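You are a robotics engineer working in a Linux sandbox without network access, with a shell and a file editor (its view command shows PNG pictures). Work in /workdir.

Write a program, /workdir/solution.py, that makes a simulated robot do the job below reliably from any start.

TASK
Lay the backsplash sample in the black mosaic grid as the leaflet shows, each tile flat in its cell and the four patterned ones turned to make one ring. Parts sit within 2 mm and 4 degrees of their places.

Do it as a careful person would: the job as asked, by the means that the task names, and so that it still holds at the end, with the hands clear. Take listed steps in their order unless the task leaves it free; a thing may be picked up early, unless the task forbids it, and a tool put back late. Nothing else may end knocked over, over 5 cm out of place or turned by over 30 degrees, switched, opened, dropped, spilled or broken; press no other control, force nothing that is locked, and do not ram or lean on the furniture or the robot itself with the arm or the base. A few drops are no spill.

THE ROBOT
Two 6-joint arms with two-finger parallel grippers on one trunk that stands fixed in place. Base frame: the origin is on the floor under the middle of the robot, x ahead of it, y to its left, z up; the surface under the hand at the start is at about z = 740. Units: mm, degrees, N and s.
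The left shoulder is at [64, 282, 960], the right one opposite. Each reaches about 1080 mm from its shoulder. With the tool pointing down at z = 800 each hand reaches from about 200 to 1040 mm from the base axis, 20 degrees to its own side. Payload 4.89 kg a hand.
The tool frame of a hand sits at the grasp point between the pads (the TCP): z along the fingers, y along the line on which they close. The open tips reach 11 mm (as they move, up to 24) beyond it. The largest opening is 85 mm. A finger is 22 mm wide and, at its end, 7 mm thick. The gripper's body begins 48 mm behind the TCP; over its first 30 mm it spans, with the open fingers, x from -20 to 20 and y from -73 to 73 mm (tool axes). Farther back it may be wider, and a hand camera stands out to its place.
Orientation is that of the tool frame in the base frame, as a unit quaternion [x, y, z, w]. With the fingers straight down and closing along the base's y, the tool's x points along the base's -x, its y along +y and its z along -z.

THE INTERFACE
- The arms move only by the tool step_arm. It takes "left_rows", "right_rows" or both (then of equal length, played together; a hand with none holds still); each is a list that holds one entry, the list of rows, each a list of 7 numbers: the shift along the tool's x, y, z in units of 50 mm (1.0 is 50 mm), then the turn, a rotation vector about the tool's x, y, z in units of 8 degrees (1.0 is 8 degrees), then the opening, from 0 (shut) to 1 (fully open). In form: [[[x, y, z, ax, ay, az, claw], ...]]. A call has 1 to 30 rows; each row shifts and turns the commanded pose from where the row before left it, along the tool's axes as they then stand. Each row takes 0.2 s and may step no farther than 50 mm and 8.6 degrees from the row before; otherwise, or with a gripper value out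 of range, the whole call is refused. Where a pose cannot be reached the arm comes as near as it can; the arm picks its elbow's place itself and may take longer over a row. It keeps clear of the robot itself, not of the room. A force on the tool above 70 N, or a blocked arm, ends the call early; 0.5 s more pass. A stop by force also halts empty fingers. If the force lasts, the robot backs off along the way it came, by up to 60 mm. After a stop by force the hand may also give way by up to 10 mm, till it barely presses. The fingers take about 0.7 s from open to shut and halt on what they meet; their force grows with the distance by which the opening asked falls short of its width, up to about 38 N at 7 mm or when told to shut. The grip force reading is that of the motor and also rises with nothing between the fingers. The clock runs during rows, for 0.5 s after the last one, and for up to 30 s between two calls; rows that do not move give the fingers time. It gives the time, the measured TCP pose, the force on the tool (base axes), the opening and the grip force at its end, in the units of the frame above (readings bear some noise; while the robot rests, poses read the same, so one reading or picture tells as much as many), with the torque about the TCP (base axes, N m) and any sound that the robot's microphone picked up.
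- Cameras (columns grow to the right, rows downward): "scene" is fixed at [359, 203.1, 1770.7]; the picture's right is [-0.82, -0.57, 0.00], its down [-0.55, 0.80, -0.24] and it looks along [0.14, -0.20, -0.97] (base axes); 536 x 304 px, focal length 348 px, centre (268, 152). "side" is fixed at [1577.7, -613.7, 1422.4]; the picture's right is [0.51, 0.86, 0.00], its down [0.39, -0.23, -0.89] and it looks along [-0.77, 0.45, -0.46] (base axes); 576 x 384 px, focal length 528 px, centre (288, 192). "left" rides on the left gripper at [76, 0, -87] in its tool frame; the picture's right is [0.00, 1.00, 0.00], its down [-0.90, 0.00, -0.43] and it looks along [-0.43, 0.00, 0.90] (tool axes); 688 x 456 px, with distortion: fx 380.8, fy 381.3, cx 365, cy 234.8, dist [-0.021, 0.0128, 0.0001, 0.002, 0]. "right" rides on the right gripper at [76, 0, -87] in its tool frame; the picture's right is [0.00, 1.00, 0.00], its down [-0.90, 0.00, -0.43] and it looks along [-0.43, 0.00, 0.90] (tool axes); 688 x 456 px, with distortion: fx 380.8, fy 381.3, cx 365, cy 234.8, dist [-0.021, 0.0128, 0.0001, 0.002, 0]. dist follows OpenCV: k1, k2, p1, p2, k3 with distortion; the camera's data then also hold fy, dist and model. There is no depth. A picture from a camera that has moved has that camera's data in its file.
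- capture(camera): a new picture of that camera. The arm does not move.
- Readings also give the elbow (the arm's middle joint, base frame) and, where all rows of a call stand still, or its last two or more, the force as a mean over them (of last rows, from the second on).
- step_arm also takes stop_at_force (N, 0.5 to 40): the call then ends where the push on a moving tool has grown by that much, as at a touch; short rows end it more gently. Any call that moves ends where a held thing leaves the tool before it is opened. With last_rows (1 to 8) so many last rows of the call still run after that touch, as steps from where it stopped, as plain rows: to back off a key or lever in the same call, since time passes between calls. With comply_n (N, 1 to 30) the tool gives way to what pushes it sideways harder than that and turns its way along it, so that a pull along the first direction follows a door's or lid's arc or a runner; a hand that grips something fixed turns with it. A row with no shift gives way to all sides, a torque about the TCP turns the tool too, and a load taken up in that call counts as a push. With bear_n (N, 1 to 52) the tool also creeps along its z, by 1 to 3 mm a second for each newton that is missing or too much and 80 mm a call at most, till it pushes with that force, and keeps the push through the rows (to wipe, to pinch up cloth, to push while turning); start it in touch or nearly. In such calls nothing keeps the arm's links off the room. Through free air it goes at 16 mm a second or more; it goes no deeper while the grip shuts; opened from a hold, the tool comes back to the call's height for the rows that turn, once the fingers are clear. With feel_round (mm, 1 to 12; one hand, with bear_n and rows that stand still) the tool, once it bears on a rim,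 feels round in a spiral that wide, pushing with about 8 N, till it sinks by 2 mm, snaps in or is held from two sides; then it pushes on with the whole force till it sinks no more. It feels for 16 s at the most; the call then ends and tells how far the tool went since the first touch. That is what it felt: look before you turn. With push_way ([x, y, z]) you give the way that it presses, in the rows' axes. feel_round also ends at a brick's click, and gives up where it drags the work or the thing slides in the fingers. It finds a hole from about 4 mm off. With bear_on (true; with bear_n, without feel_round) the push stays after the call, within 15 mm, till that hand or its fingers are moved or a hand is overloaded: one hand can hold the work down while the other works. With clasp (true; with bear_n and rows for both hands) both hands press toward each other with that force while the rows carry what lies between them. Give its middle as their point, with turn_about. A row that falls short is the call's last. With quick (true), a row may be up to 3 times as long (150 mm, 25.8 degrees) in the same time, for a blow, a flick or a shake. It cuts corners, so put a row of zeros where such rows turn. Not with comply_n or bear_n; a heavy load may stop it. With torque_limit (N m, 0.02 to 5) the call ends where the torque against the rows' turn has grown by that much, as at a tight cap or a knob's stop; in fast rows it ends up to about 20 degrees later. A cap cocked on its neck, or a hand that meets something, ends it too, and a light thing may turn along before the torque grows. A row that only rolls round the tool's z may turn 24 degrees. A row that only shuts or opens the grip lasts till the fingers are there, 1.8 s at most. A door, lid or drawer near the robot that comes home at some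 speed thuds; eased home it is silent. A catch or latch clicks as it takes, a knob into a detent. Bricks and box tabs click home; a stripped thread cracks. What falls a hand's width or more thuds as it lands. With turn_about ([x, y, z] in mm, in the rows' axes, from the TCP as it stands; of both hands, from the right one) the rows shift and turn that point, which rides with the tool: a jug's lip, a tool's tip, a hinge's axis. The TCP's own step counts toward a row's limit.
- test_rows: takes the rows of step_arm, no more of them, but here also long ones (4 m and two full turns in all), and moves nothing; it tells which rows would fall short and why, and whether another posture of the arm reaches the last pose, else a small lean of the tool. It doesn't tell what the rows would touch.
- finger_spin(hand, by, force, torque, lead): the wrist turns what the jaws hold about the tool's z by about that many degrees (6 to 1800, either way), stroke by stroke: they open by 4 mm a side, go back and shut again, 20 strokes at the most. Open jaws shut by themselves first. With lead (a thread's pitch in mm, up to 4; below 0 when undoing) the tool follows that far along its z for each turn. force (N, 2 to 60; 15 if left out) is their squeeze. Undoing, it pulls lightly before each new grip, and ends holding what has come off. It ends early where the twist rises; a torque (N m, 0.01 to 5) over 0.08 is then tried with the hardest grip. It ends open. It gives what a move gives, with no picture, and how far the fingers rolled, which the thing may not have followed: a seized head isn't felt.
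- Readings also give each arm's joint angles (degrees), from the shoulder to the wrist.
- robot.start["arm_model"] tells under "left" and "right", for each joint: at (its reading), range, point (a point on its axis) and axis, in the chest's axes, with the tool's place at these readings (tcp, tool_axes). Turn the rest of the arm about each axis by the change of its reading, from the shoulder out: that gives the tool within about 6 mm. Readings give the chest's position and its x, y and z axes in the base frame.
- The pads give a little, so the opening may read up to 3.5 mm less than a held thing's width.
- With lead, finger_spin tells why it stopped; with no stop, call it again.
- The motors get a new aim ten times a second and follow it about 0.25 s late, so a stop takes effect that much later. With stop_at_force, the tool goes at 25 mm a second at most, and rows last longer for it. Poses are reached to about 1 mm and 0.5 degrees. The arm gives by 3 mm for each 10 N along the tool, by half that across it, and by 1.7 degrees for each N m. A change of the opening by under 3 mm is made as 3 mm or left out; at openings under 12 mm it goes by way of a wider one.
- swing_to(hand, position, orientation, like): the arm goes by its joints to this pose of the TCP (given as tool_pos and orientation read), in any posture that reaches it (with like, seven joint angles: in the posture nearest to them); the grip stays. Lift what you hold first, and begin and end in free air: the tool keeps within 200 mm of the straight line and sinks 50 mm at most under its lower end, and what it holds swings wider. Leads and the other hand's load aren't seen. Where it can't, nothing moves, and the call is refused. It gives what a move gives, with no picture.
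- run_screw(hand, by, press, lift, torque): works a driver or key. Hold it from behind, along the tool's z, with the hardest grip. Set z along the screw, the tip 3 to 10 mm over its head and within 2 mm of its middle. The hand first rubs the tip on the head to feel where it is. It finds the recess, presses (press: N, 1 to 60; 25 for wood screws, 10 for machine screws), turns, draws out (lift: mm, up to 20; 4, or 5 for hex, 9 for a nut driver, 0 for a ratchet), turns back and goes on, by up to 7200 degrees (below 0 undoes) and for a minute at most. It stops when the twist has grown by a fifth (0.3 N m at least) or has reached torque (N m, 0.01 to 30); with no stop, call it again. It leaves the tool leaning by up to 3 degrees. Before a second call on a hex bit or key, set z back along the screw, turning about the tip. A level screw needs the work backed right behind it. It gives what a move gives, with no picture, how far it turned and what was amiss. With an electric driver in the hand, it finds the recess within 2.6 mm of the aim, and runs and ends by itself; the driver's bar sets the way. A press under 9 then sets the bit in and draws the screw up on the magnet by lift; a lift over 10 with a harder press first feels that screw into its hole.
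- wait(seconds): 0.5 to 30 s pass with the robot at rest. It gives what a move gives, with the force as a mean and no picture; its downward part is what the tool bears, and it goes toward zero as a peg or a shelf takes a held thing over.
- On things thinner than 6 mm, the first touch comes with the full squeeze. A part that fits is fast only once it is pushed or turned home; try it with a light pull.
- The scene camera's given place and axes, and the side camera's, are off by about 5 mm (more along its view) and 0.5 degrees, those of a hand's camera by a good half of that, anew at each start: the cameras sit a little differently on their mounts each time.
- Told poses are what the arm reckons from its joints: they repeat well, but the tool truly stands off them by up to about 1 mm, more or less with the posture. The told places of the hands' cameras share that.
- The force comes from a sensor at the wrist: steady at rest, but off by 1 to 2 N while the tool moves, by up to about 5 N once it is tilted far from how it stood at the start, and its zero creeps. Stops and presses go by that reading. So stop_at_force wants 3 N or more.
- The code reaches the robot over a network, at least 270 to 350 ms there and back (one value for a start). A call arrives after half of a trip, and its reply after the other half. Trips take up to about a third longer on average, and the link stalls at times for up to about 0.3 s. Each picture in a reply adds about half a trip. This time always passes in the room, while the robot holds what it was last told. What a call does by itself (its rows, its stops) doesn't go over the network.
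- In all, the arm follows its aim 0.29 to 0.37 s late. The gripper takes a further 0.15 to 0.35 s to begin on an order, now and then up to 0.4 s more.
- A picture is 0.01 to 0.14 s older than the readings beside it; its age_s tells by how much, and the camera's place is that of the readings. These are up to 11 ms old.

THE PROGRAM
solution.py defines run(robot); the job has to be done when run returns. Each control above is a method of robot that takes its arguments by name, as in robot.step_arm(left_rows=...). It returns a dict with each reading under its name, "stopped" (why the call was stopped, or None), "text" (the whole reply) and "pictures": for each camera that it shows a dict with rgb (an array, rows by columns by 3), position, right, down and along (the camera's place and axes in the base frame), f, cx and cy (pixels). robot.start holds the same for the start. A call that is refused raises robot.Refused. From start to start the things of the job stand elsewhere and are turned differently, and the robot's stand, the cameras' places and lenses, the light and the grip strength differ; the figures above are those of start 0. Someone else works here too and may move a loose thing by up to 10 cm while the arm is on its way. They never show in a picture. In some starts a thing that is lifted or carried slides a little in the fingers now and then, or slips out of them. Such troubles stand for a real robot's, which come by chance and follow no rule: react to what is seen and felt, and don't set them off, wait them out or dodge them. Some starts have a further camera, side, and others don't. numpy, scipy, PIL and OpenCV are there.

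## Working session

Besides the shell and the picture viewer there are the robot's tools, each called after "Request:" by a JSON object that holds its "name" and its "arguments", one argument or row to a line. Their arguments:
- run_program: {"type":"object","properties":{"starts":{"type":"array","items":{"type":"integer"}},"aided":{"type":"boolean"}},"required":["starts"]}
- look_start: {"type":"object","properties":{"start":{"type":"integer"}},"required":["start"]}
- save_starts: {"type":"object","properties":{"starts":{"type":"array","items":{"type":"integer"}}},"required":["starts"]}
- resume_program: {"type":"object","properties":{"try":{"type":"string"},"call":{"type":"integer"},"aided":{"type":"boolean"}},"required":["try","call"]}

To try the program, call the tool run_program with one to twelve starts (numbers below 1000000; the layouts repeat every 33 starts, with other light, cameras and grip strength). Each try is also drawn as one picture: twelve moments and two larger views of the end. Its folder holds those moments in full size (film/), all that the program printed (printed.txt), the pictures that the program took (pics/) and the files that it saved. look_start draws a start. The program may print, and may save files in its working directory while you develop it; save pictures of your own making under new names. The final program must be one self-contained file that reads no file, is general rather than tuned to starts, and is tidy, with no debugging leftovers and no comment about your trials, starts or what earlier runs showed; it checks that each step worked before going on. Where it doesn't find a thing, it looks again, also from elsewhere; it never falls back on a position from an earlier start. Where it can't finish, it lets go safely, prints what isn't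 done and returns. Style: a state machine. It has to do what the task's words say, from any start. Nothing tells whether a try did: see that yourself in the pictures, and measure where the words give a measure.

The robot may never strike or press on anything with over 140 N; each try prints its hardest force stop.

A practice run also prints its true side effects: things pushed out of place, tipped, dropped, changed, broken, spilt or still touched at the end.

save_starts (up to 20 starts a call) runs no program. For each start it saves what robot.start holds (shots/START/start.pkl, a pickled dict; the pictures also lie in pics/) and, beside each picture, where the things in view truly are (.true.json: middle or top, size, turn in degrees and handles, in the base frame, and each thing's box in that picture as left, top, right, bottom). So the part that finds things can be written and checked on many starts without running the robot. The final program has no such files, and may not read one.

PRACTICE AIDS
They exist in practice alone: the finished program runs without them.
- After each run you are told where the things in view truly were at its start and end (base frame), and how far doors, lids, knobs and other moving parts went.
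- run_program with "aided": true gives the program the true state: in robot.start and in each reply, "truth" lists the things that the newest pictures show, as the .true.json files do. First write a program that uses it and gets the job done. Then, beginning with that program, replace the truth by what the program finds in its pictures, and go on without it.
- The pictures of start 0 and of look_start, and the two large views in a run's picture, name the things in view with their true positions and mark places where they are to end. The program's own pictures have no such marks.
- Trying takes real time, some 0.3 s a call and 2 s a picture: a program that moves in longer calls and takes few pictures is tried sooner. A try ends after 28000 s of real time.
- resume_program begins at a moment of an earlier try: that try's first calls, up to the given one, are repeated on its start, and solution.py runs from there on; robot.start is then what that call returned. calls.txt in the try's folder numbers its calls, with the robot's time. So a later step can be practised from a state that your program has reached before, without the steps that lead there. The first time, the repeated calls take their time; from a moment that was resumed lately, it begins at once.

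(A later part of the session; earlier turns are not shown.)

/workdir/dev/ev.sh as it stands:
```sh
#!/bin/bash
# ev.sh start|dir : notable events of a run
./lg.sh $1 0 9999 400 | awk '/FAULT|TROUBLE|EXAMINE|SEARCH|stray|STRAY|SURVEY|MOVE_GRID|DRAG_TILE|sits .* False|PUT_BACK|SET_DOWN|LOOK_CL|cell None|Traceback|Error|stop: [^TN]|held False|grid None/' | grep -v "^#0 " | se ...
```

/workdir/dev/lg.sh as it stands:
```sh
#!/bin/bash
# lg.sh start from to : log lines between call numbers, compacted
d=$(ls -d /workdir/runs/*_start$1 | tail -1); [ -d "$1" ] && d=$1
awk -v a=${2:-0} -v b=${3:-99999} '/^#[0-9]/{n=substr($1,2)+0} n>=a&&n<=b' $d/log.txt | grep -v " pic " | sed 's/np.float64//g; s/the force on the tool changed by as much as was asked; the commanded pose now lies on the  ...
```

Request:
{"name": "run_program", "arguments": {
  "starts": [71,73,76,77,78,79,80,81,82,84,85,86],
  "aided": true
}}

```text
start 71: the program ran to its end; ended at 977 s after 533 calls; force stops 0; side effects: none; picture: runs/017_start71/film.png
truly, at the start (base frame, mm): mosaic grid middle [746.0, -19.0, 750.0], turned -44.0 degrees; patterned tile middle [564.0, 59.0, 745.0], turned -55.0 degrees; long white tile middle [660.0, 149.0, 745.0], turned 45.0 degrees; green tile middle [511.0, -3.0, 745.0], turned -51.0 degrees; blue liner tile middle [435.0, 133.0, 748.0], turned 47.0 degrees; patterned tile middle [833.0, -178.0, 745.0], turned -49.0 degrees; long white tile middle [931.0, -78.0, 745.0], turned 42.0 degrees; green tile middle [769.0, -243.0, 745.0], turned -41.0 degrees; blue liner tile middle [860.0, -399.0, 748.0], turned 127.0 degrees; patterned tile middle [518.0, 117.0, 745.0], turned 41.0 degrees; long white tile middle [618.0, 216.0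, 745.0], turned 56.0 degrees; green tile middle [451.0, 47.0, 745.0], turned -48.0 degrees; blue liner tile middle [561.0, 258.0, 748.0], turned 42.0 degrees; patterned tile middle [878.0, -238.0, 745.0], turned 111.0 degrees; long white tile middle [971.0, -137.0, 745.0], turned 46.0 degrees; green tile middle [809.0, -299.0, 745.0], turned -38.0 degrees
truly, at the end (base frame, mm): mosaic grid middle [746.0, -19.0, 750.0], turned -44.0 degrees; patterned tile middle [746.0, -56.0, 760.0], turned -134.0 degrees; long white tile middle [802.0, -73.0, 760.0], turned 46.0 degrees; green tile middle [856.0, -16.0, 760.0], turned -44.0 degrees; blue liner tile middle [785.0, 98.0, 765.0], turned 136.0 degrees; patterned tile middle [782.0, -18.0, 760.0], turned -44.0 degrees; long white tile middle [800.0, 37.0, 760.0], turned -44.0 degrees; green tile middle [748.0, -130.0, 760.0], turned -44.0 degrees; blue liner tile middle [628.0, -65.0, 763.0], turned 136.0 degrees; patterned tile middle [745.0, 17.0, 760.0], turned 46.0 degrees; long white tile middle [689.0, 35.0, 760.0], turned 46.0 degrees; green tile middle [635.0, -21.0, 760.0], turned -44.0 degrees; blue liner tile middle [705.0, -137.0, 763.0], turned -44.0 degrees; patterned tile middle [709.0, -20.0, 760.0], turned 136.0 degrees; long white tile middle [691.0, -76.0, 760.0], turned -44.0 degrees; green tile middle [743.0, 91.0, 760.0], turned -44.0 degrees
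carry: the patterned tile left the hand
pick: the patterned tile left the hand
pick: the fingers stay 4.0 mm short of their grasp
pick: the green tile left the hand
carry: the blue liner tile left the hand
Done: all tiles are laid.
calls 533 pics 98 t 977 cpu 105

start 73: the program ran to its end; ended at 858 s after 454 calls; force stops 0; side effects: none; picture: runs/017_start73/film.png
truly, at the start (base frame, mm): mosaic grid middle [578.0, 60.0, 750.0], turned 0.0 degrees; patterned tile middle [406.0, -3.0, 745.0], turned -76.0 degrees; long white tile middle [402.0, 98.0, 745.0], turned 90.0 degrees; green tile middle [615.0, -115.0, 745.0], turned -1.0 degrees; blue liner tile middle [258.0, -98.0, 748.0], turned 85.0 degrees; patterned tile middle [746.0, -72.0, 745.0], turned 114.0 degrees; long white tile middle [758.0, 113.0, 745.0], turned 92.0 degrees; green tile middle [843.0, -96.0, 745.0], turned 46.0 degrees; blue liner tile middle [956.0, 125.0, 748.0], turned -78.0 degrees; patterned tile middle [263.0, -1.0, 745.0], turned 71.0 degrees; long white tile middle [280.0, 87.0, 745.0], turned -160.0 degrees; green tile middle [347.0, -102.0, 745.0], turned 6.0 degrees; blue liner tile middle [356.0, 212.0, 748.0], turned 30.0 degrees; patterned tile middle [748.0, 20.0, 745.0], turned 179.0 degrees; long white tile middle [851.0, 191.0, 745.0], turned 68.0 degrees; green tile middle [924.0, -94.0, 745.0], turned 107.0 degrees
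truly, at the end (base frame, mm): mosaic grid middle [578.0, 60.0, 750.0], turned 0.0 degrees; patterned tile middle [604.0, 33.0, 760.0], turned -90.0 degrees; long white tile middle [656.0, 60.0, 760.0], turned 90.0 degrees; green tile middle [656.0, 137.0, 760.0], turned 0.0 degrees; blue liner tile middle [527.0, 173.0, 763.0], turned 0.0 degrees; patterned tile middle [552.0, 86.0, 760.0], turned 90.0 degrees; long white tile middle [500.0, 60.0, 760.0], turned 90.0 degrees; green tile middle [500.0, 138.0, 760.0], turned 90.0 degrees; blue liner tile middle [526.0, -54.0, 763.0], turned 0.0 degrees; patterned tile middle [604.0, 86.0, 760.0], turned -1.0 degrees; long white tile middle [578.0, 138.0, 760.0], turned -180.0 degrees; green tile middle [656.0, -18.0, 760.0], turned 0.0 degrees; blue liner tile middle [630.0, 175.0, 763.0], turned 0.0 degrees; patterned tile middle [552.0, 34.0, 760.0], turned 180.0 degrees; long white tile middle [578.0, -18.0, 760.0], turned 0.0 degrees; green tile middle [500.0, -18.0, 760.0], turned 90.0 degrees
carry: the patterned tile left the hand
pick: the long white tile left the hand
carry: the long white tile left the hand
carry: the blue liner tile left the hand
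Done: all tiles are laid.
calls 454 pics 87 t 858 cpu 91

start 76: the program did not end by itself; ended at 29 s after 19 calls; force stops 0; side effects: none; picture: runs/017_start76/film.png
truly, at the start (base frame, mm): mosaic grid middle [840.0, -15.0, 750.0], turned -89.0 degrees; patterned tile middle [648.0, 71.0, 745.0], turned -91.0 degrees; long white tile middle [848.0, 148.0, 745.0], turned 0.0 degrees; green tile middle [626.0, 145.0, 745.0], turned 178.0 degrees; blue liner tile middle [676.0, 306.0, 748.0], turned 175.0 degrees; patterned tile middle [821.0, -440.0, 745.0], turned 157.0 degrees; long white tile middle [926.0, -363.0, 745.0], turned -2.0 degrees; green tile middle [816.0, -319.0, 745.0], turned -85.0 degrees; blue liner tile middle [739.0, -288.0, 748.0], turned 85.0 degrees; patterned tile middle [876.0, 229.0, 745.0], turned 2.0 degrees; long white tile middle [968.0, 248.0, 745.0], turned 70.0 degrees; green tile middle [644.0, 245.0, 745.0], turned -83.0 degrees; blue liner tile middle [757.0, 207.0, 748.0], turned -14.0 degrees; patterned tile middle [802.0, -211.0, 745.0], turned 7.0 degrees; long white tile middle [956.0, -250.0, 745.0], turned -135.0 degrees; green tile middle [677.0, -211.0, 745.0], turned -118.0 degrees
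truly, at the end (base frame, mm): mosaic grid middle [840.0, -15.0, 750.0], turned -89.0 degrees; patterned tile middle [648.0, 71.0, 745.0], turned -91.0 degrees; long white tile middle [848.0, 148.0, 745.0], turned 0.0 degrees; green tile middle [626.0, 145.0, 745.0], turned 178.0 degrees; blue liner tile middle [676.0, 306.0, 748.0], turned 175.0 degrees; patterned tile middle [821.0, -440.0, 745.0], turned 157.0 degrees; long white tile middle [926.0, -363.0, 745.0], turned -2.0 degrees; green tile middle [816.0, -319.0, 745.0], turned -85.0 degrees; blue liner tile middle [739.0, -288.0, 748.0], turned 85.0 degrees; patterned tile middle [876.0, 229.0, 745.0], turned 2.0 degrees; long white tile middle [968.0, 248.0, 745.0], turned 70.0 degrees; green tile middle [644.0, 245.0, 745.0], turned -83.0 degrees; blue liner tile middle [757.0, 207.0, 748.0], turned -14.0 degrees; patterned tile middle [802.0, -211.0, 745.0], turned 7.0 degrees; long white tile middle [956.0, -250.0, 745.0], turned -135.0 degrees; green tile middle [677.0, -211.0, 745.0], turned -118.0 degrees

start 77: the program ran to its end; ended at 753 s after 402 calls; force stops 0; side effects: none; picture: runs/017_start77/film.png
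truly, at the start (base frame, mm): mosaic grid middle [734.0, -13.0, 750.0], turned -45.0 degrees; patterned tile middle [571.0, 49.0, 745.0], turned 53.0 degrees; long white tile middle [628.0, 131.0, 745.0], turned 38.0 degrees; green tile middle [500.0, 106.0, 745.0], turned -45.0 degrees; blue liner tile middle [471.0, 180.0, 748.0], turned 27.0 degrees; patterned tile middle [678.0, -219.0, 745.0], turned -117.0 degrees; long white tile middle [862.0, -141.0, 745.0], turned 46.0 degrees; green tile middle [780.0, -204.0, 745.0], turned -120.0 degrees; blue liner tile middle [952.0, -262.0, 748.0], turned 60.0 degrees; patterned tile middle [540.0, 251.0, 745.0], turned -57.0 degrees; long white tile middle [581.0, 194.0, 745.0], turned 45.0 degrees; green tile middle [465.0, 13.0, 745.0], turned -39.0 degrees; blue liner tile middle [633.0, 267.0, 748.0], turned -62.0 degrees; patterned tile middle [947.0, -36.0, 745.0], turned -49.0 degrees; long white tile middle [1008.0, -146.0, 745.0], turned 53.0 degrees; green tile middle [846.0, -259.0, 745.0], turned 145.0 degrees
truly, at the end (base frame, mm): mosaic grid middle [734.0, -13.0, 750.0], turned -45.0 degrees; patterned tile middle [734.0, 24.0, 760.0], turned 45.0 degrees; long white tile middle [789.0, -68.0, 760.0], turned 45.0 degrees; green tile middle [845.0, -13.0, 760.0], turned -45.0 degrees; blue liner tile middle [691.0, -130.0, 763.0], turned -45.0 degrees; patterned tile middle [734.0, -49.0, 760.0], turned -135.0 degrees; long white tile middle [679.0, -68.0, 760.0], turned -45.0 degrees; green tile middle [734.0, -124.0, 760.0], turned -135.0 degrees; blue liner tile middle [618.0, -56.0, 763.0], turned 135.0 degrees; patterned tile middle [771.0, -13.0, 760.0], turned -44.0 degrees; long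 white tile middle [679.0, 43.0, 760.0], turned 45.0 degrees; green tile middle [734.0, 97.0, 760.0], turned -45.0 degrees; blue liner tile middle [777.0, 105.0, 763.0], turned -45.0 degrees; patterned tile middle [697.0, -13.0, 760.0], turned 135.0 degrees; long white tile middle [789.0, 42.0, 760.0], turned 135.0 degrees; green tile middle [624.0, -13.0, 760.0], turned 135.0 degrees
Done: all tiles are laid.
calls 402 pics 76 t 753 cpu 80

start 78: the program did not end by itself; ended at 31 s after 19 calls; force stops 0; side effects: none; picture: runs/017_start78/film.png
truly, at the start (base frame, mm): mosaic grid middle [810.0, -28.0, 750.0], turned -90.0 degrees; patterned tile middle [867.0, 229.0, 745.0], turned 143.0 degrees; long white tile middle [917.0, 148.0, 745.0], turned 0.0 degrees; green tile middle [746.0, 138.0, 745.0], turned -105.0 degrees; blue liner tile middle [766.0, 310.0, 748.0], turned 6.0 degrees; patterned tile middle [948.0, -190.0, 745.0], turned 96.0 degrees; long white tile middle [816.0, -216.0, 745.0], turned 175.0 degrees; green tile middle [858.0, -423.0, 745.0], turned -124.0 degrees; blue liner tile middle [676.0, -336.0, 748.0], turned -2.0 degrees; patterned tile middle [766.0, 233.0, 745.0], turned 2.0 degrees; long white tile middle [1002.0, 247.0, 745.0], turned -103.0 degrees; green tile middle [658.0, 252.0, 745.0], turned 154.0 degrees; blue liner tile middle [627.0, 9.0, 748.0], turned 78.0 degrees; patterned tile middle [922.0, -317.0, 745.0], turned -5.0 degrees; long white tile middle [819.0, -318.0, 745.0], turned 7.0 degrees; green tile middle [697.0, -221.0, 745.0], turned -61.0 degrees
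truly, at the end (base frame, mm): mosaic grid middle [810.0, -28.0, 750.0], turned -90.0 degrees; patterned tile middle [867.0, 229.0, 745.0], turned 143.0 degrees; long white tile middle [917.0, 148.0, 745.0], turned 0.0 degrees; green tile middle [746.0, 138.0, 745.0], turned -105.0 degrees; blue liner tile middle [766.0, 310.0, 748.0], turned 6.0 degrees; patterned tile middle [948.0, -190.0, 745.0], turned 96.0 degrees; long white tile middle [816.0, -216.0, 745.0], turned 175.0 degrees; green tile middle [858.0, -423.0, 745.0], turned -124.0 degrees; blue liner tile middle [676.0, -336.0, 748.0], turned -2.0 degrees; patterned tile middle [766.0, 233.0, 745.0], turned 2.0 degrees; long white tile middle [1002.0, 247.0, 745.0], turned -103.0 degrees; green tile middle [658.0, 252.0, 745.0], turned 154.0 degrees; blue liner tile middle [627.0, 9.0, 748.0], turned 78.0 degrees; patterned tile middle [922.0, -317.0, 745.0], turned -5.0 degrees; long white tile middle [819.0, -318.0, 745.0], turned 7.0 degrees; green tile middle [697.0, -221.0, 745.0], turned -61.0 degrees

start 79: the program ran to its end; ended at 923 s after 474 calls; force stops 0; side effects: none; picture: runs/017_start79/film.png
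truly, at the start (base frame, mm): mosaic grid middle [570.0, 75.0, 750.0], turned -5.0 degrees; patterned tile middle [402.0, -7.0, 745.0], turned 0.0 degrees; long white tile middle [402.0, 98.0, 745.0], turned 90.0 degrees; green tile middle [390.0, -84.0, 745.0], turned 88.0 degrees; blue liner tile middle [279.0, -63.0, 748.0], turned 29.0 degrees; patterned tile middle [767.0, 196.0, 745.0], turned -67.0 degrees; long white tile middle [803.0, 67.0, 745.0], turned 113.0 degrees; green tile middle [749.0, -104.0, 745.0], turned 0.0 degrees; blue liner tile middle [887.0, -13.0, 748.0], turned 92.0 degrees; patterned tile middle [645.0, -118.0, 745.0], turned -163.0 degrees; long white tile middle [322.0, 46.0, 745.0], turned -111.0 degrees; green tile middle [327.0, 174.0, 745.0], turned 78.0 degrees; blue liner tile middle [241.0, 145.0, 748.0], turned -114.0 degrees; patterned tile middle [980.0, 123.0, 745.0], turned 31.0 degrees; long white tile middle [871.0, 195.0, 745.0], turned 87.0 degrees; green tile middle [953.0, -18.0, 745.0], turned 100.0 degrees
truly, at the end (base frame, mm): mosaic grid middle [570.0, 75.0, 750.0], turned -5.0 degrees; patterned tile middle [598.0, 98.0, 760.0], turned -5.0 degrees; long white tile middle [492.0, 81.0, 760.0], turned 85.0 degrees; green tile middle [485.0, 3.0, 760.0], turned 86.0 degrees; blue liner tile middle [631.0, 184.0, 763.0], turned -5.0 degrees; patterned tile middle [593.0, 46.0, 760.0], turned -94.0 degrees; long white tile middle [576.0, 153.0, 760.0], turned 176.0 degrees; green tile middle [641.0, -9.0, 760.0], turned -5.0 degrees; blue liner tile middle [527.0, 191.0, 763.0], turned 175.0 degrees; patterned tile middle [542.0, 50.0, 760.0], turned 175.0 degrees; long white tile middle [563.0,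 -4.0, 760.0], turned 176.0 degrees; green tile middle [498.0, 159.0, 760.0], turned 86.0 degrees; blue liner tile middle [612.0, -43.0, 763.0], turned 175.0 degrees; patterned tile middle [546.0, 103.0, 760.0], turned 85.0 degrees; long white tile middle [647.0, 69.0, 760.0], turned 85.0 degrees; green tile middle [654.0, 146.0, 760.0], turned 85.0 degrees
carry: the patterned tile left the hand
carry: the green tile left the hand
pick: the blue liner tile left the hand
Done: all tiles are laid.
calls 474 pics 90 t 923 cpu 94

start 80: the program ran to its end; ended at 844 s after 479 calls; force stops 0; side effects: none; picture: runs/017_start80/film.png
truly, at the start (base frame, mm): mosaic grid middle [812.0, -15.0, 750.0], turned -92.0 degrees; patterned tile middle [743.0, 155.0, 745.0], turned -81.0 degrees; long white tile middle [848.0, 148.0, 745.0], turned 0.0 degrees; green tile middle [664.0, 148.0, 745.0], turned -90.0 degrees; blue liner tile middle [686.0, 309.0, 748.0], turned -161.0 degrees; patterned tile middle [722.0, -349.0, 745.0], turned -179.0 degrees; long white tile middle [883.0, -191.0, 745.0], turned 1.0 degrees; green tile middle [620.0, -79.0, 745.0], turned 86.0 degrees; blue liner tile middle [737.0, -204.0, 748.0], turned 62.0 degrees; patterned tile middle [715.0, 226.0, 745.0], turned 5.0 degrees; long white tile middle [879.0, 228.0, 745.0], turned 16.0 degrees; green tile middle [640.0, 235.0, 745.0], turned 1.0 degrees; blue liner tile middle [876.0, 305.0, 748.0], turned -178.0 degrees; patterned tile middle [916.0, -460.0, 745.0], turned 29.0 degrees; long white tile middle [855.0, -267.0, 745.0], turned -1.0 degrees; green tile middle [642.0, -203.0, 745.0], turned -39.0 degrees
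truly, at the end (base frame, mm): mosaic grid middle [799.0, -15.0, 750.0], turned -93.0 degrees; patterned tile middle [823.0, -42.0, 760.0], turned -93.0 degrees; long white tile middle [802.0, 62.0, 760.0], turned -2.0 degrees; green tile middle [879.0, 60.0, 760.0], turned -93.0 degrees; blue liner tile middle [914.0, 33.0, 763.0], turned -93.0 degrees; patterned tile middle [771.0, -40.0, 760.0], turned 177.0 degrees; long white tile middle [876.0, -19.0, 760.0], turned 87.0 degrees; green tile middle [717.0, -89.0, 760.0], turned 87.0 degrees; blue liner tile middle [683.0, -61.0, 763.0], turned 87.0 degrees; patterned tile middle [825.0, 9.0, 760.0], turned -3.0 degrees; long white tile middle [721.0, -12.0, 760.0], turned 87.0 degrees; green tile middle [724.0, 66.0, 760.0], turned -3.0 degrees; blue liner tile middle [688.0, 41.0, 763.0], turned -92.0 degrees; patterned tile middle [773.0, 11.0, 760.0], turned 87.0 degrees; long white tile middle [795.0, -93.0, 760.0], turned -3.0 degrees; green tile middle [873.0, -97.0, 760.0], turned -3.0 degrees
carry: the long white tile left the hand
lay: the blue liner tile stays 8.7 mm short of its place
lay: the blue liner tile stays 8.0 mm short of its place
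lay: the blue liner tile stays 7.3 mm short of its place
Done: all tiles are laid.
calls 479 pics 93 t 844 cpu 90

start 81: the program ran to its end; ended at 1143 s after 622 calls; force stops 0; side effects: none; picture: runs/017_start81/film.png
truly, at the start (base frame, mm): mosaic grid middle [869.0, -22.0, 750.0], turned -89.0 degrees; patterned tile middle [788.0, 150.0, 745.0], turned -72.0 degrees; long white tile middle [934.0, 153.0, 745.0], turned -2.0 degrees; green tile middle [678.0, 115.0, 745.0], turned -7.0 degrees; blue liner tile middle [773.0, 291.0, 748.0], turned -3.0 degrees; patterned tile middle [860.0, -324.0, 745.0], turned 9.0 degrees; long white tile middle [963.0, -203.0, 745.0], turned 168.0 degrees; green tile middle [887.0, -426.0, 745.0], turned -6.0 degrees; blue liner tile middle [761.0, -396.0, 748.0], turned -148.0 degrees; patterned tile middle [786.0, 228.0, 745.0], turned -8.0 degrees; long white tile middle [904.0, 232.0, 745.0], turned 13.0 degrees; green tile middle [698.0, 198.0, 745.0], turned -138.0 degrees; blue liner tile middle [974.0, 318.0, 748.0], turned 166.0 degrees; patterned tile middle [781.0, -281.0, 745.0], turned -83.0 degrees; long white tile middle [1015.0, -278.0, 745.0], turned -1.0 degrees; green tile middle [856.0, -207.0, 745.0], turned 66.0 degrees
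truly, at the end (base frame, mm): mosaic grid middle [865.0, -19.0, 750.0], turned -89.0 degrees; patterned tile middle [891.0, -45.0, 760.0], turned -89.0 degrees; long white tile middle [863.0, 58.0, 760.0], turned 1.0 degrees; green tile middle [788.0, -99.0, 760.0], turned 1.0 degrees; blue liner tile middle [752.0, -74.0, 763.0], turned -89.0 degrees; patterned tile middle [839.0, 6.0, 760.0], turned 91.0 degrees; long white tile middle [786.0, -20.0, 760.0], turned 91.0 degrees; green tile middle [785.0, 57.0, 760.0], turned 1.0 degrees; blue liner tile middle [750.0, 31.0, 763.0], turned -89.0 degrees; patterned tile middle [890.0, 7.0, 760.0], turned 1.0 degrees; long white tile middle [866.0, -97.0, 760.0], turned 1.0 degrees; green tile middle [941.0, 60.0, 760.0], turned -179.0 degrees; blue liner tile middle [977.0, 35.0, 763.0], turned 91.0 degrees; patterned tile middle [839.0, -46.0, 760.0], turned -179.0 degrees; long white tile middle [942.0, -18.0, 760.0], turned 91.0 degrees; green tile middle [944.0, -96.0, 760.0], turned 1.0 degrees
carry: the patterned tile left the hand
pick: the long white tile left the hand
pick: the fingers stay 4.7 mm short of their grasp
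carry: the blue liner tile does not show between the fingers
carry: the blue liner tile does not show between the fingers
carry: the blue liner tile does not show between the fingers
Done: all tiles are laid.
calls 622 pics 121 t 1142 cpu 126

start 82: the program ran to its end; ended at 855 s after 469 calls; force stops 0; side effects: none; picture: runs/017_start82/film.png
truly, at the start (base frame, mm): mosaic grid middle [588.0, 87.0, 750.0], turned -1.0 degrees; patterned tile middle [334.0, -11.0, 745.0], turned 176.0 degrees; long white tile middle [409.0, 45.0, 745.0], turned 88.0 degrees; green tile middle [399.0, -92.0, 745.0], turned 89.0 degrees; blue liner tile middle [260.0, -80.0, 748.0], turned 102.0 degrees; patterned tile middle [759.0, -71.0, 745.0], turned 176.0 degrees; long white tile middle [779.0, 22.0, 745.0], turned 94.0 degrees; green tile middle [987.0, 105.0, 745.0], turned -143.0 degrees; blue liner tile middle [608.0, -105.0, 748.0], turned 22.0 degrees; patterned tile middle [336.0, 71.0, 745.0], turned -1.0 degrees; long white tile middle [391.0, 199.0, 745.0], turned -27.0 degrees; green tile middle [319.0, -99.0, 745.0], turned 4.0 degrees; blue liner tile middle [275.0, 187.0, 748.0], turned 86.0 degrees; patterned tile middle [882.0, -97.0, 745.0], turned -5.0 degrees; long white tile middle [865.0, 24.0, 745.0], turned 79.0 degrees; green tile middle [950.0, -20.0, 745.0], turned 162.0 degrees
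truly, at the end (base frame, mm): mosaic grid middle [588.0, 87.0, 750.0], turned -1.0 degrees; patterned tile middle [562.0, 113.0, 760.0], turned 89.0 degrees; long white tile middle [510.0, 88.0, 760.0], turned 89.0 degrees; green tile middle [667.0, 164.0, 760.0], turned 89.0 degrees; blue liner tile middle [640.0, 201.0, 763.0], turned 179.0 degrees; patterned tile middle [562.0, 61.0, 760.0], turned 179.0 degrees; long white tile middle [666.0, 85.0, 760.0], turned 89.0 degrees; green tile middle [511.0, 165.0, 760.0], turned -91.0 degrees; blue liner tile middle [533.0, -27.0, 763.0], turned -1.0 degrees; patterned tile middle [614.0, 113.0, 760.0], turned -1.0 degrees; long white tile middle [588.0, 165.0, 760.0], turned -1.0 degrees; green tile middle [665.0, 8.0, 760.0], turned -1.0 degrees; blue liner tile middle [538.0, 202.0, 763.0], turned -1.0 degrees; patterned tile middle [613.0, 61.0, 760.0], turned -91.0 degrees; long white tile middle [587.0, 9.0, 760.0], turned -1.0 degrees; green tile middle [509.0, 10.0, 760.0], turned 179.0 degrees
carry: the patterned tile left the hand
carry: the patterned tile left the hand
Done: all tiles are laid.
calls 469 pics 95 t 855 cpu 100

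start 84: the program ran to its end; ended at 788 s after 452 calls; force stops 0; side effects: none; picture: runs/017_start84/film.png
truly, at the start (base frame, mm): mosaic grid middle [828.0, -42.0, 750.0], turned -90.0 degrees; patterned tile middle [727.0, 152.0, 745.0], turned -129.0 degrees; long white tile middle [831.0, 123.0, 745.0], turned -7.0 degrees; green tile middle [635.0, 136.0, 745.0], turned 154.0 degrees; blue liner tile middle [707.0, 301.0, 748.0], turned 9.0 degrees; patterned tile middle [743.0, -204.0, 745.0], turned -90.0 degrees; long white tile middle [848.0, -204.0, 745.0], turned 0.0 degrees; green tile middle [644.0, -205.0, 745.0], turned -104.0 degrees; blue liner tile middle [866.0, -413.0, 748.0], turned 17.0 degrees; patterned tile middle [953.0, 217.0, 745.0], turned 110.0 degrees; long white tile middle [795.0, 233.0, 745.0], turned 8.0 degrees; green tile middle [645.0, 232.0, 745.0], turned -89.0 degrees; blue liner tile middle [857.0, 302.0, 748.0], turned 11.0 degrees; patterned tile middle [938.0, -338.0, 745.0], turned -78.0 degrees; long white tile middle [863.0, -299.0, 745.0], turned 81.0 degrees; green tile middle [660.0, -298.0, 745.0], turned 83.0 degrees
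truly, at the end (base frame, mm): mosaic grid middle [827.0, -41.0, 750.0], turned -90.0 degrees; patterned tile middle [800.0, -67.0, 760.0], turned 180.0 degrees; long white tile middle [826.0, 37.0, 760.0], turned 0.0 degrees; green tile middle [904.0, 36.0, 760.0], turned 180.0 degrees; blue liner tile middle [712.0, 12.0, 763.0], turned 90.0 degrees; patterned tile middle [852.0, -67.0, 760.0], turned -90.0 degrees; long white tile middle [825.0, -119.0, 760.0], turned 0.0 degrees; green tile middle [747.0, -119.0, 760.0], turned -90.0 degrees; blue liner tile middle [712.0, -92.0, 763.0], turned 89.0 degrees; patterned tile middle [800.0, -15.0, 760.0], turned 90.0 degrees; long white tile middle [748.0, -40.0, 760.0], turned 90.0 degrees; green tile middle [903.0, -120.0, 760.0], turned -90.0 degrees; blue liner tile middle [940.0, 10.0, 763.0], turned 90.0 degrees; patterned tile middle [852.0, -16.0, 760.0], turned 0.0 degrees; long white tile middle [904.0, -42.0, 760.0], turned 90.0 degrees; green tile middle [748.0, 37.0, 760.0], turned 90.0 degrees
pick: the fingers shut to 0.0 mm on the long white tile
Done: all tiles are laid.
calls 452 pics 91 t 788 cpu 91

start 85: the program ran to its end; ended at 689 s after 395 calls; force stops 0; side effects: none; picture: runs/017_start85/film.png
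truly, at the start (base frame, mm): mosaic grid middle [578.0, 60.0, 750.0], turned 0.0 degrees; patterned tile middle [396.0, 0.0, 745.0], turned -1.0 degrees; long white tile middle [399.0, 122.0, 745.0], turned -99.0 degrees; green tile middle [402.0, -80.0, 745.0], turned 158.0 degrees; blue liner tile middle [248.0, -40.0, 748.0], turned 84.0 degrees; patterned tile middle [564.0, -128.0, 745.0], turned 177.0 degrees; long white tile middle [752.0, 50.0, 745.0], turned -109.0 degrees; green tile middle [739.0, -54.0, 745.0], turned -165.0 degrees; blue liner tile middle [921.0, -103.0, 748.0], turned -21.0 degrees; patterned tile middle [315.0, -11.0, 745.0], turned 103.0 degrees; long white tile middle [323.0, 86.0, 745.0], turned 87.0 degrees; green tile middle [305.0, -102.0, 745.0], turned -7.0 degrees; blue liner tile middle [239.0, 124.0, 748.0], turned 90.0 degrees; patterned tile middle [819.0, -71.0, 745.0], turned -107.0 degrees; long white tile middle [773.0, 190.0, 745.0], turned 120.0 degrees; green tile middle [881.0, 216.0, 745.0], turned 50.0 degrees
truly, at the end (base frame, mm): mosaic grid middle [578.0, 60.0, 750.0], turned 0.0 degrees; patterned tile middle [604.0, 86.0, 760.0], turned 0.0 degrees; long white tile middle [657.0, 59.0, 760.0], turned -90.0 degrees; green tile middle [656.0, -18.0, 760.0], turned 180.0 degrees; blue liner tile middle [630.0, -54.0, 763.0], turned 0.0 degrees; patterned tile middle [552.0, 34.0, 760.0], turned -180.0 degrees; long white tile middle [578.0, -18.0, 760.0], turned -180.0 degrees; green tile middle [500.0, -18.0, 760.0], turned -180.0 degrees; blue liner tile middle [526.0, -54.0, 763.0], turned 0.0 degrees; patterned tile middle [552.0, 86.0, 760.0], turned 90.0 degrees; long white tile middle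 [500.0, 60.0, 760.0], turned 90.0 degrees; green tile middle [500.0, 138.0, 760.0], turned 0.0 degrees; blue liner tile middle [631.0, 174.0, 763.0], turned 0.0 degrees; patterned tile middle [604.0, 34.0, 760.0], turned -90.0 degrees; long white tile middle [578.0, 137.0, 760.0], turned -180.0 degrees; green tile middle [656.0, 138.0, 760.0], turned 90.0 degrees
Done: all tiles are laid.
calls 395 pics 83 t 689 cpu 86

start 86: the program ran to its end; ended at 850 s after 498 calls; force stops 0; side effects: none; picture: runs/017_start86/film.png
truly, at the start (base frame, mm): mosaic grid middle [747.0, 3.0, 750.0], turned -40.0 degrees; patterned tile middle [575.0, 85.0, 745.0], turned -36.0 degrees; long white tile middle [657.0, 168.0, 745.0], turned 40.0 degrees; green tile middle [519.0, -49.0, 745.0], turned -46.0 degrees; blue liner tile middle [414.0, 146.0, 748.0], turned 42.0 degrees; patterned tile middle [814.0, -192.0, 745.0], turned -50.0 degrees; long white tile middle [873.0, -116.0, 745.0], turned 47.0 degrees; green tile middle [684.0, -205.0, 745.0], turned -43.0 degrees; blue liner tile middle [1095.0, -243.0, 748.0], turned -13.0 degrees; patterned tile middle [516.0, 130.0, 745.0], turned 24.0 degrees; long white tile middle [589.0, 198.0, 745.0], turned 45.0 degrees; green tile middle [428.0, 55.0, 745.0], turned 127.0 degrees; blue liner tile middle [578.0, 271.0, 748.0], turned 46.0 degrees; patterned tile middle [613.0, -141.0, 745.0], turned 69.0 degrees; long white tile middle [905.0, -229.0, 745.0], turned -127.0 degrees; green tile middle [747.0, -255.0, 745.0], turned -50.0 degrees
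truly, at the end (base frame, mm): mosaic grid middle [747.0, 3.0, 750.0], turned -40.0 degrees; patterned tile middle [783.0, 6.0, 760.0], turned -40.0 degrees; long white tile middle [797.0, 62.0, 760.0], turned -40.0 degrees; green tile middle [738.0, 113.0, 760.0], turned -40.0 degrees; blue liner tile middle [634.0, -51.0, 763.0], turned -40.0 degrees; patterned tile middle [750.0, -34.0, 760.0], turned -130.0 degrees; long white tile middle [807.0, -47.0, 760.0], turned 50.0 degrees; green tile middle [637.0, -6.0, 760.0], turned -41.0 degrees; blue liner tile middle [861.0, 56.0, 763.0], turned -41.0 degrees; patterned tile middle [744.0, 40.0, 760.0], turned 50.0 degrees; long white tile middle [687.0, 53.0, 760.0], turned 50.0 degrees; green tile middle [856.0, 12.0, 760.0], turned 140.0 degrees; blue liner tile middle [782.0, 123.0, 763.0], turned -40.0 degrees; patterned tile middle [711.0, 0.0, 760.0], turned 140.0 degrees; long white tile middle [697.0, -56.0, 760.0], turned -40.0 degrees; green tile middle [756.0, -107.0, 760.0], turned -40.0 degrees
pick: the fingers stay 4.3 mm short of their grasp
carry: the patterned tile left the hand
carry: the long white tile left the hand
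carry: the long white tile does not show between the fingers
carry: the long white tile does not show between the fingers
carry: the long white tile does not show between the fingers
Done: all tiles are laid.
calls 498 pics 100 t 850 cpu 102
```

```bash
cd /workdir/runs; for s in 76 78; do ls -la 017_start$s | head -12; cat 017_start$s/printed.txt | tail -5; tail -4 017_start$s/calls.txt | cut -c1-200; done; free -m; cat /sys/fs/cgroup/memory.max /sys/fs/cgroup/memory.peak /sys/fs/cgroup/memory.events 2>/dev/null; dmesg 2>/dev/null | tail -5
```

```text
total 1452
drwxr-xr-x  4 agent agent    4096 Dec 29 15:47 .
drwxr-xr-x 52 agent agent    4096 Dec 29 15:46 ..
-rw-r--r--  1 agent agent     331 Jan  1  1970 calls.txt
drwxr-xr-x  2 agent agent    4096 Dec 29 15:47 film
-rw-r--r--  1 agent agent 1343527 Jan  1  1970 film.png
drwxr-xr-x  2 agent agent    4096 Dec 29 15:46 pics
-rw-r--r--  1 agent agent       0 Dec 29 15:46 printed.txt
-rw-r--r--  1 agent agent  115764 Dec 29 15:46 solution.py
16 26.0 s capture
17 28.0 s step_arm
18 28.3 s capture
19 28.8 s capture
total 1296
drwxr-xr-x  4 agent agent    4096 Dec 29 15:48 .
drwxr-xr-x 52 agent agent    4096 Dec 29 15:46 ..
-rw-r--r--  1 agent agent     333 Jan  1  1970 calls.txt
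drwxr-xr-x  2 agent agent    4096 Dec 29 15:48 film
-rw-r--r--  1 agent agent 1184970 Jan  1  1970 film.png
drwxr-xr-x  2 agent agent    4096 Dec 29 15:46 pics
-rw-r--r--  1 agent agent       0 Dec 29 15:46 printed.txt
-rw-r--r--  1 agent agent  115764 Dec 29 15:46 solution.py
16 27.0 s capture
17 29.2 s step_arm
18 29.6 s capture
19 30.3 s capture
               total        used        free      shared  buff/cache   available
Mem:            3984         345        3419          13         445        3638
Swap:              0           0           0
```

```bash
cd /workdir/dev; ./ev.sh 71 170; ./lg.sh 71 440 540 170 | grep -v "pic \|settled\|notice" | tail -60
```

```text
  FAULT drop at [797.2 -67.2 811.6 -0.1 0.4 -45.5]
  TROUBLE the patterned tile left the hand
#60 t=143 SEARCH [797.0 -68.0]['patterned']
#63 t=146 EXAMINE [('patterned' [798.0 -75.0]) ('patterned' [870.0 -228.0])]
   stray [797.0 -73.4 761.6 -0.8 3.1 -53.5] err [0.0 0.6 -1.4] -0.5 tilt 5
#69 t=157 PICK patterned STRAY [797.0 -73.4 761.6 -0.8 3.1 -53.5] ('right' 0 0) -> cell 2
   see_stray True [796.7 -73.4 761.8 -0.9 3.2 -53.2] err [-0.3 0.6 -1.2] -0.2 tilt 5
   #116 stop: stopped in row 5 (left hand): the held thing left the tool; the commanded pose is now the measured one [] [517.6 118.4 812.1] F [0.3 0.2 -0.6] w 37.2
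  TROUBLE the patterned tile left the hand
#117 t=240 SEARCH [518.0 118.0]['patterned']
  FAULT miss by [6.8 -1.2] 0
   sits 6 False mis None true off [4.6 2.9 3.0] -1 tilt 3
#194 t=369 EXAMINE [('long white' [688.0 35.0])]
   sits 6 False mis None true off [4.5 2.6 3.0] -1 tilt 3
   stray [691.8 38.3 762.7 0.1 -2.9 44.8] err [-1.2 0.3 -0.3] -0.2 tilt 3
#200 t=376 DRAG_TILE Drag ('long white' [691.8 38.3 762.7 0.1 -2.9 44.8] True) ('left' 0 0 0) [691.8 38.3 791.4 0.0 -0.0 -31.1] shift [-7.8 -7.0]
   #207 stop: stopped in row 6 (left hand): TOUCH [] [692.1 38.7 792.0] F [0.2 -0.5 0.8] w 0.0
#210 t=399 EXAMINE [('long white' [688.0 35.0])]
#216 t=406 DRAG_TILE Drag ('long white' [930.3 -78.5 745.0 41.9] False) ('right' 0 0 15) [934.4 -76.9 775.7 14.0 5.5 21.4] shift [-37.6 -13.7]
   #223 stop: stopped in row 6 (right hand): TOUCH [] [934.6 -76.7 776.3] F [-1.3 -0.7 0.8] w 0.0
   #235 stop: stopped in row 5 (right hand): TOUCH [] [877.9 -106.1 768.2] F [-0.5 0.7 0.1] w 52.4
  TROUBLE the fingers stay 4.0 mm short of their grasp
#253 t=475 DRAG_TILE Drag ('long white' [969.4 -137.6 745.0 45.3] False) ('right' 0 0 15) [969.7 -137.5 774.6 14.3 4.4 107.2] shift [-46.0 -38.6]
   #258 stop: stopped in row 6 (right hand): TOUCH [] [969.3 -137.8 774.4] F [-0.5 0.4 1.2] w 0.0
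   sits 10 False mis 4.0 true off [3.5 2.3 3.0] 0 tilt 6
#301 t=559 EXAMINE [('green' [748.0 -128.0])]
   sits 10 False mis 4.8 true off [3.8 2.5 3.0] 0 tilt 6
   stray [749.9 -125.6 762.8 0.0 -5.0 45.7] err [-1.1 0.4 -0.2] -0.3 tilt 6
#307 t=566 DRAG_TILE Drag ('green' [749.9 -125.6 762.8 0.0 -5.0 45.7] True) ('left' 0 0 0) [749.9 -125.6 791.6 0.0 -0.0 -38.3] shift [-6.7 -7.3]
   #314 stop: stopped in row 6 (left hand): TOUCH [] [750.3 -126.0 792.0] F [-0.3 -0.4 1.6] w 0.0
#317 t=589 EXAMINE [('green' [746.0 -129.0])]
   #331 stop: stopped in row 5 (left hand): the held thing left the tool; the commanded pose is now the measured one [] [511.0 -2.7 811.9] F [-0.2 -0.6 -1.0] w 37.2
  TROUBLE the green tile left the hand
#332 t=618 SEARCH [511.0 -3.0]['green']
  FAULT miss by [4.9 4.0] 0
   sits 13 False mis 3.1 true off [-1.7 -1.6 2.0] -0 tilt 64
#447 t=812 EXAMINE [('blue liner' [787.0 100.0])]
#453 t=819 DRAG_TILE Drag ('blue liner' [1031.6 -216.0 748.0 58.3] False) ('right' 0 -7 26) [1033.5 -220.5 780.4 25.4 5.3 101.9] shift [-100.0 0.0]
#456 t=826 DRAG_TILE Drag ('blue liner' [1033.7 -215.5 748.0 58.6] False) ('right' 0 -7 34) [1036.4 -216.9 782.7 33.3 7.0 56.9] shift [-98.5 -17.4]
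   #463 stop: stopped in row 7 (right hand): TOUCH [] [1037.0 -217.2 778.4] F [-1.3 0.0 0.4] w 0.0
#469 t=858 PICK blue liner [934.1 -230.5 748.0 59.3] ('right' 0 -22) -> cell None
  FAULT drop at [836.2 30.5 811.8 0.2 0.2 -43.8]
  TROUBLE the blue liner tile left the hand
#499 t=917 SEARCH [836.0 30.0]['blue liner']
#502 t=922 EXAMINE [('blue liner' [855.0 10.0])]
   sits 15 False mis None true off [-76.9 70.2 2.0] -0 tilt 64
   stray [853.2 15.2 772.8 -2.0 -0.6 135.8] err [68.2 -82.8 7.8] -0.2 tilt 64
#508 t=929 PICK blue liner STRAY [853.2 15.2 772.8 -2.0 -0.6 135.8] ('left' 0 22) -> cell 15
   see_stray True [852.8 15.1 772.7 -2.0 -0.3 135.9] err [67.8 -82.9 7.7] -0.1 tilt 64
#446 t=812 CHECK 
   grid [745.3 -18.7 750.3 -0.0 -0.1 136.2] n 305 share 0.76 err [-0.7 0.3 0.3] 0.2
   sits 13 False mis 3.1 true off [-1.7 -1.6 2.0] -0 tilt 64
#447 t=812 EXAMINE [('blue liner' [787.0 100.0])]
   grid [745.5 -18.4 750.7 -0.0 -0.2 136.2] n 326 share 0.73 err [-0.5 0.6 0.7] 0.2
   grid [745.6 -18.8 749.8 -0.0 -0.1 136.2] n 169 share 0.62 err [-0.4 0.2 -0.2] 0.2
   sits 13 True mis 1.2 true off [-1.9 -1.9 2.0] -0 tilt 64
   sits 13 True mis 1.2 true off [-1.9 -1.9 2.0] -0 tilt 64
#453 t=819 DRAG_TILE Drag ('blue liner' [1031.6 -216.0 748.0 58.3] False) ('right' 0 -7 26) [1033.5 -220.5 780.4 25.4 5.3 101.9] shift [-100.0 0.0]
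#456 t=826 DRAG_TILE Drag ('blue liner' [1033.7 -215.5 748.0 58.6] False) ('right' 0 -7 34) [1036.4 -216.9 782.7 33.3 7.0 56.9] shift [-98.5 -17.4]
   #463 stop: stopped in row 7 (right hand): TOUCH [] [1037.0 -217.2 778.4] F [-1.3 0.0 0.4] w 0.0
   feel 4.7 at [1037.0 -217.2 778.4 33.3 7.0 57.1] F [-1.3 0.0 0.4]
#469 t=858 PICK blue liner [934.1 -230.5 748.0 59.3] ('right' 0 -22) open 28.0 cost 12 -> cell None
   regrasp [922.6 -250.1 772.8 58.1] open 28.0 cost 11 err [229.3 -94.4 -15.0] -77.9
   feel -0.3 at [923.4 -250.0 772.5 -0.1 0.2 58.0] F [-1.0 0.3 -0.4]
#477 t=874 CARRY 
   held True [21.4 -0.1 -24.9 0.0 0.2 -0.4] err [-6.2 -73.4 24.1] -0.2
#480 t=878 LAY 
   feel -0.1 at [715.5 -224.9 772.7 -0.1 0.4 136.7] F [-1.0 0.5 0.3]
#485 t=888 PICK blue liner [700.0 -210.0 748.0 136.2] ('left' 2 -22) open 28.0 cost 11 -> cell 15
   regrasp [683.3 -194.1 772.8 -43.6] open 28.0 cost 11 err [-5.8 -72.2 -15.0] 0.4
   feel -0.2 at [683.0 -193.7 772.6 -0.1 0.0 -43.7] F [0.2 -0.4 -0.3]
#495 t=909 CARRY 
  FAULT drop at [836.2 30.5 811.8 0.2 0.2 -43.8]
  TROUBLE the blue liner tile left the hand
#499 t=917 RECOVER 
#499 t=917 SEARCH [836.0 30.0]['blue liner']
#502 t=922 EXAMINE [('blue liner' [855.0 10.0])]
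   grid [745.4 -18.5 750.5 0.0 -0.0 136.2] n 317 share 0.77 err [-0.6 0.5 0.5] 0.2
   grid [745.3 -19.0 749.9 -0.2 -0.1 136.4] n 159 share 0.55 err [-0.7 -0.0 -0.1] 0.4
   sits 15 False mis None true off [-76.9 70.2 2.0] -0 tilt 64
   stray [853.2 15.2 772.8 -2.0 -0.6 135.8] err [68.2 -82.8 7.8] -0.2 tilt 64
#508 t=929 PICK blue liner STRAY [853.2 15.2 772.8 -2.0 -0.6 135.8] ('left' 0 22) open 28.0 cost 11 -> cell 15
   grid [745.3 -18.7 750.2 0.1 -0.0 136.2] n 268 share 0.75 err [-0.7 0.3 0.2] 0.2
   see_stray True [852.8 15.1 772.7 -2.0 -0.3 135.9] err [67.8 -82.9 7.7] -0.1 tilt 64
   regrasp [837.0 30.4 797.3 135.9] open 28.0 cost 11 err [67.8 -82.9 7.7] -0.1 tilt 64
   feel 0.1 at [837.0 30.3 797.4 0.4 0.1 135.6] F [0.1 -0.9 -0.5]
#517 t=952 CARRY 
   held True [-20.6 0.7 -24.7 -0.0 0.9 -0.3] err [76.7 -70.4 21.5] -0.1 tilt 64
   grid [745.2 -18.8 750.1 0.0 -0.1 136.3] n 105 share 0.71 err [-0.8 0.2 0.1] 0.3
#520 t=954 LAY 
   feel 0.4 at [847.6 42.2 790.4 -0.8 0.6 136.8] F [-0.3 -1.1 -0.9]
#527 t=966 CHECK 
   grid [745.0 -19.0 749.9 -0.0 -0.1 136.2] n 215 share 0.73 err [-1.0 -0.0 -0.1] 0.2
   sits 15 True mis 1.6 true off [-76.4 70.7 2.0] -0 tilt 64
#528 t=966 INSPECT 
   grid [745.8 -18.3 749.8 0.2 0.2 136.2] n 370 share 0.95 err [-0.2 0.7 -0.2] 0.2
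#531 t=970 RETURN_GRID 
#531 t=970 FINISH 
```

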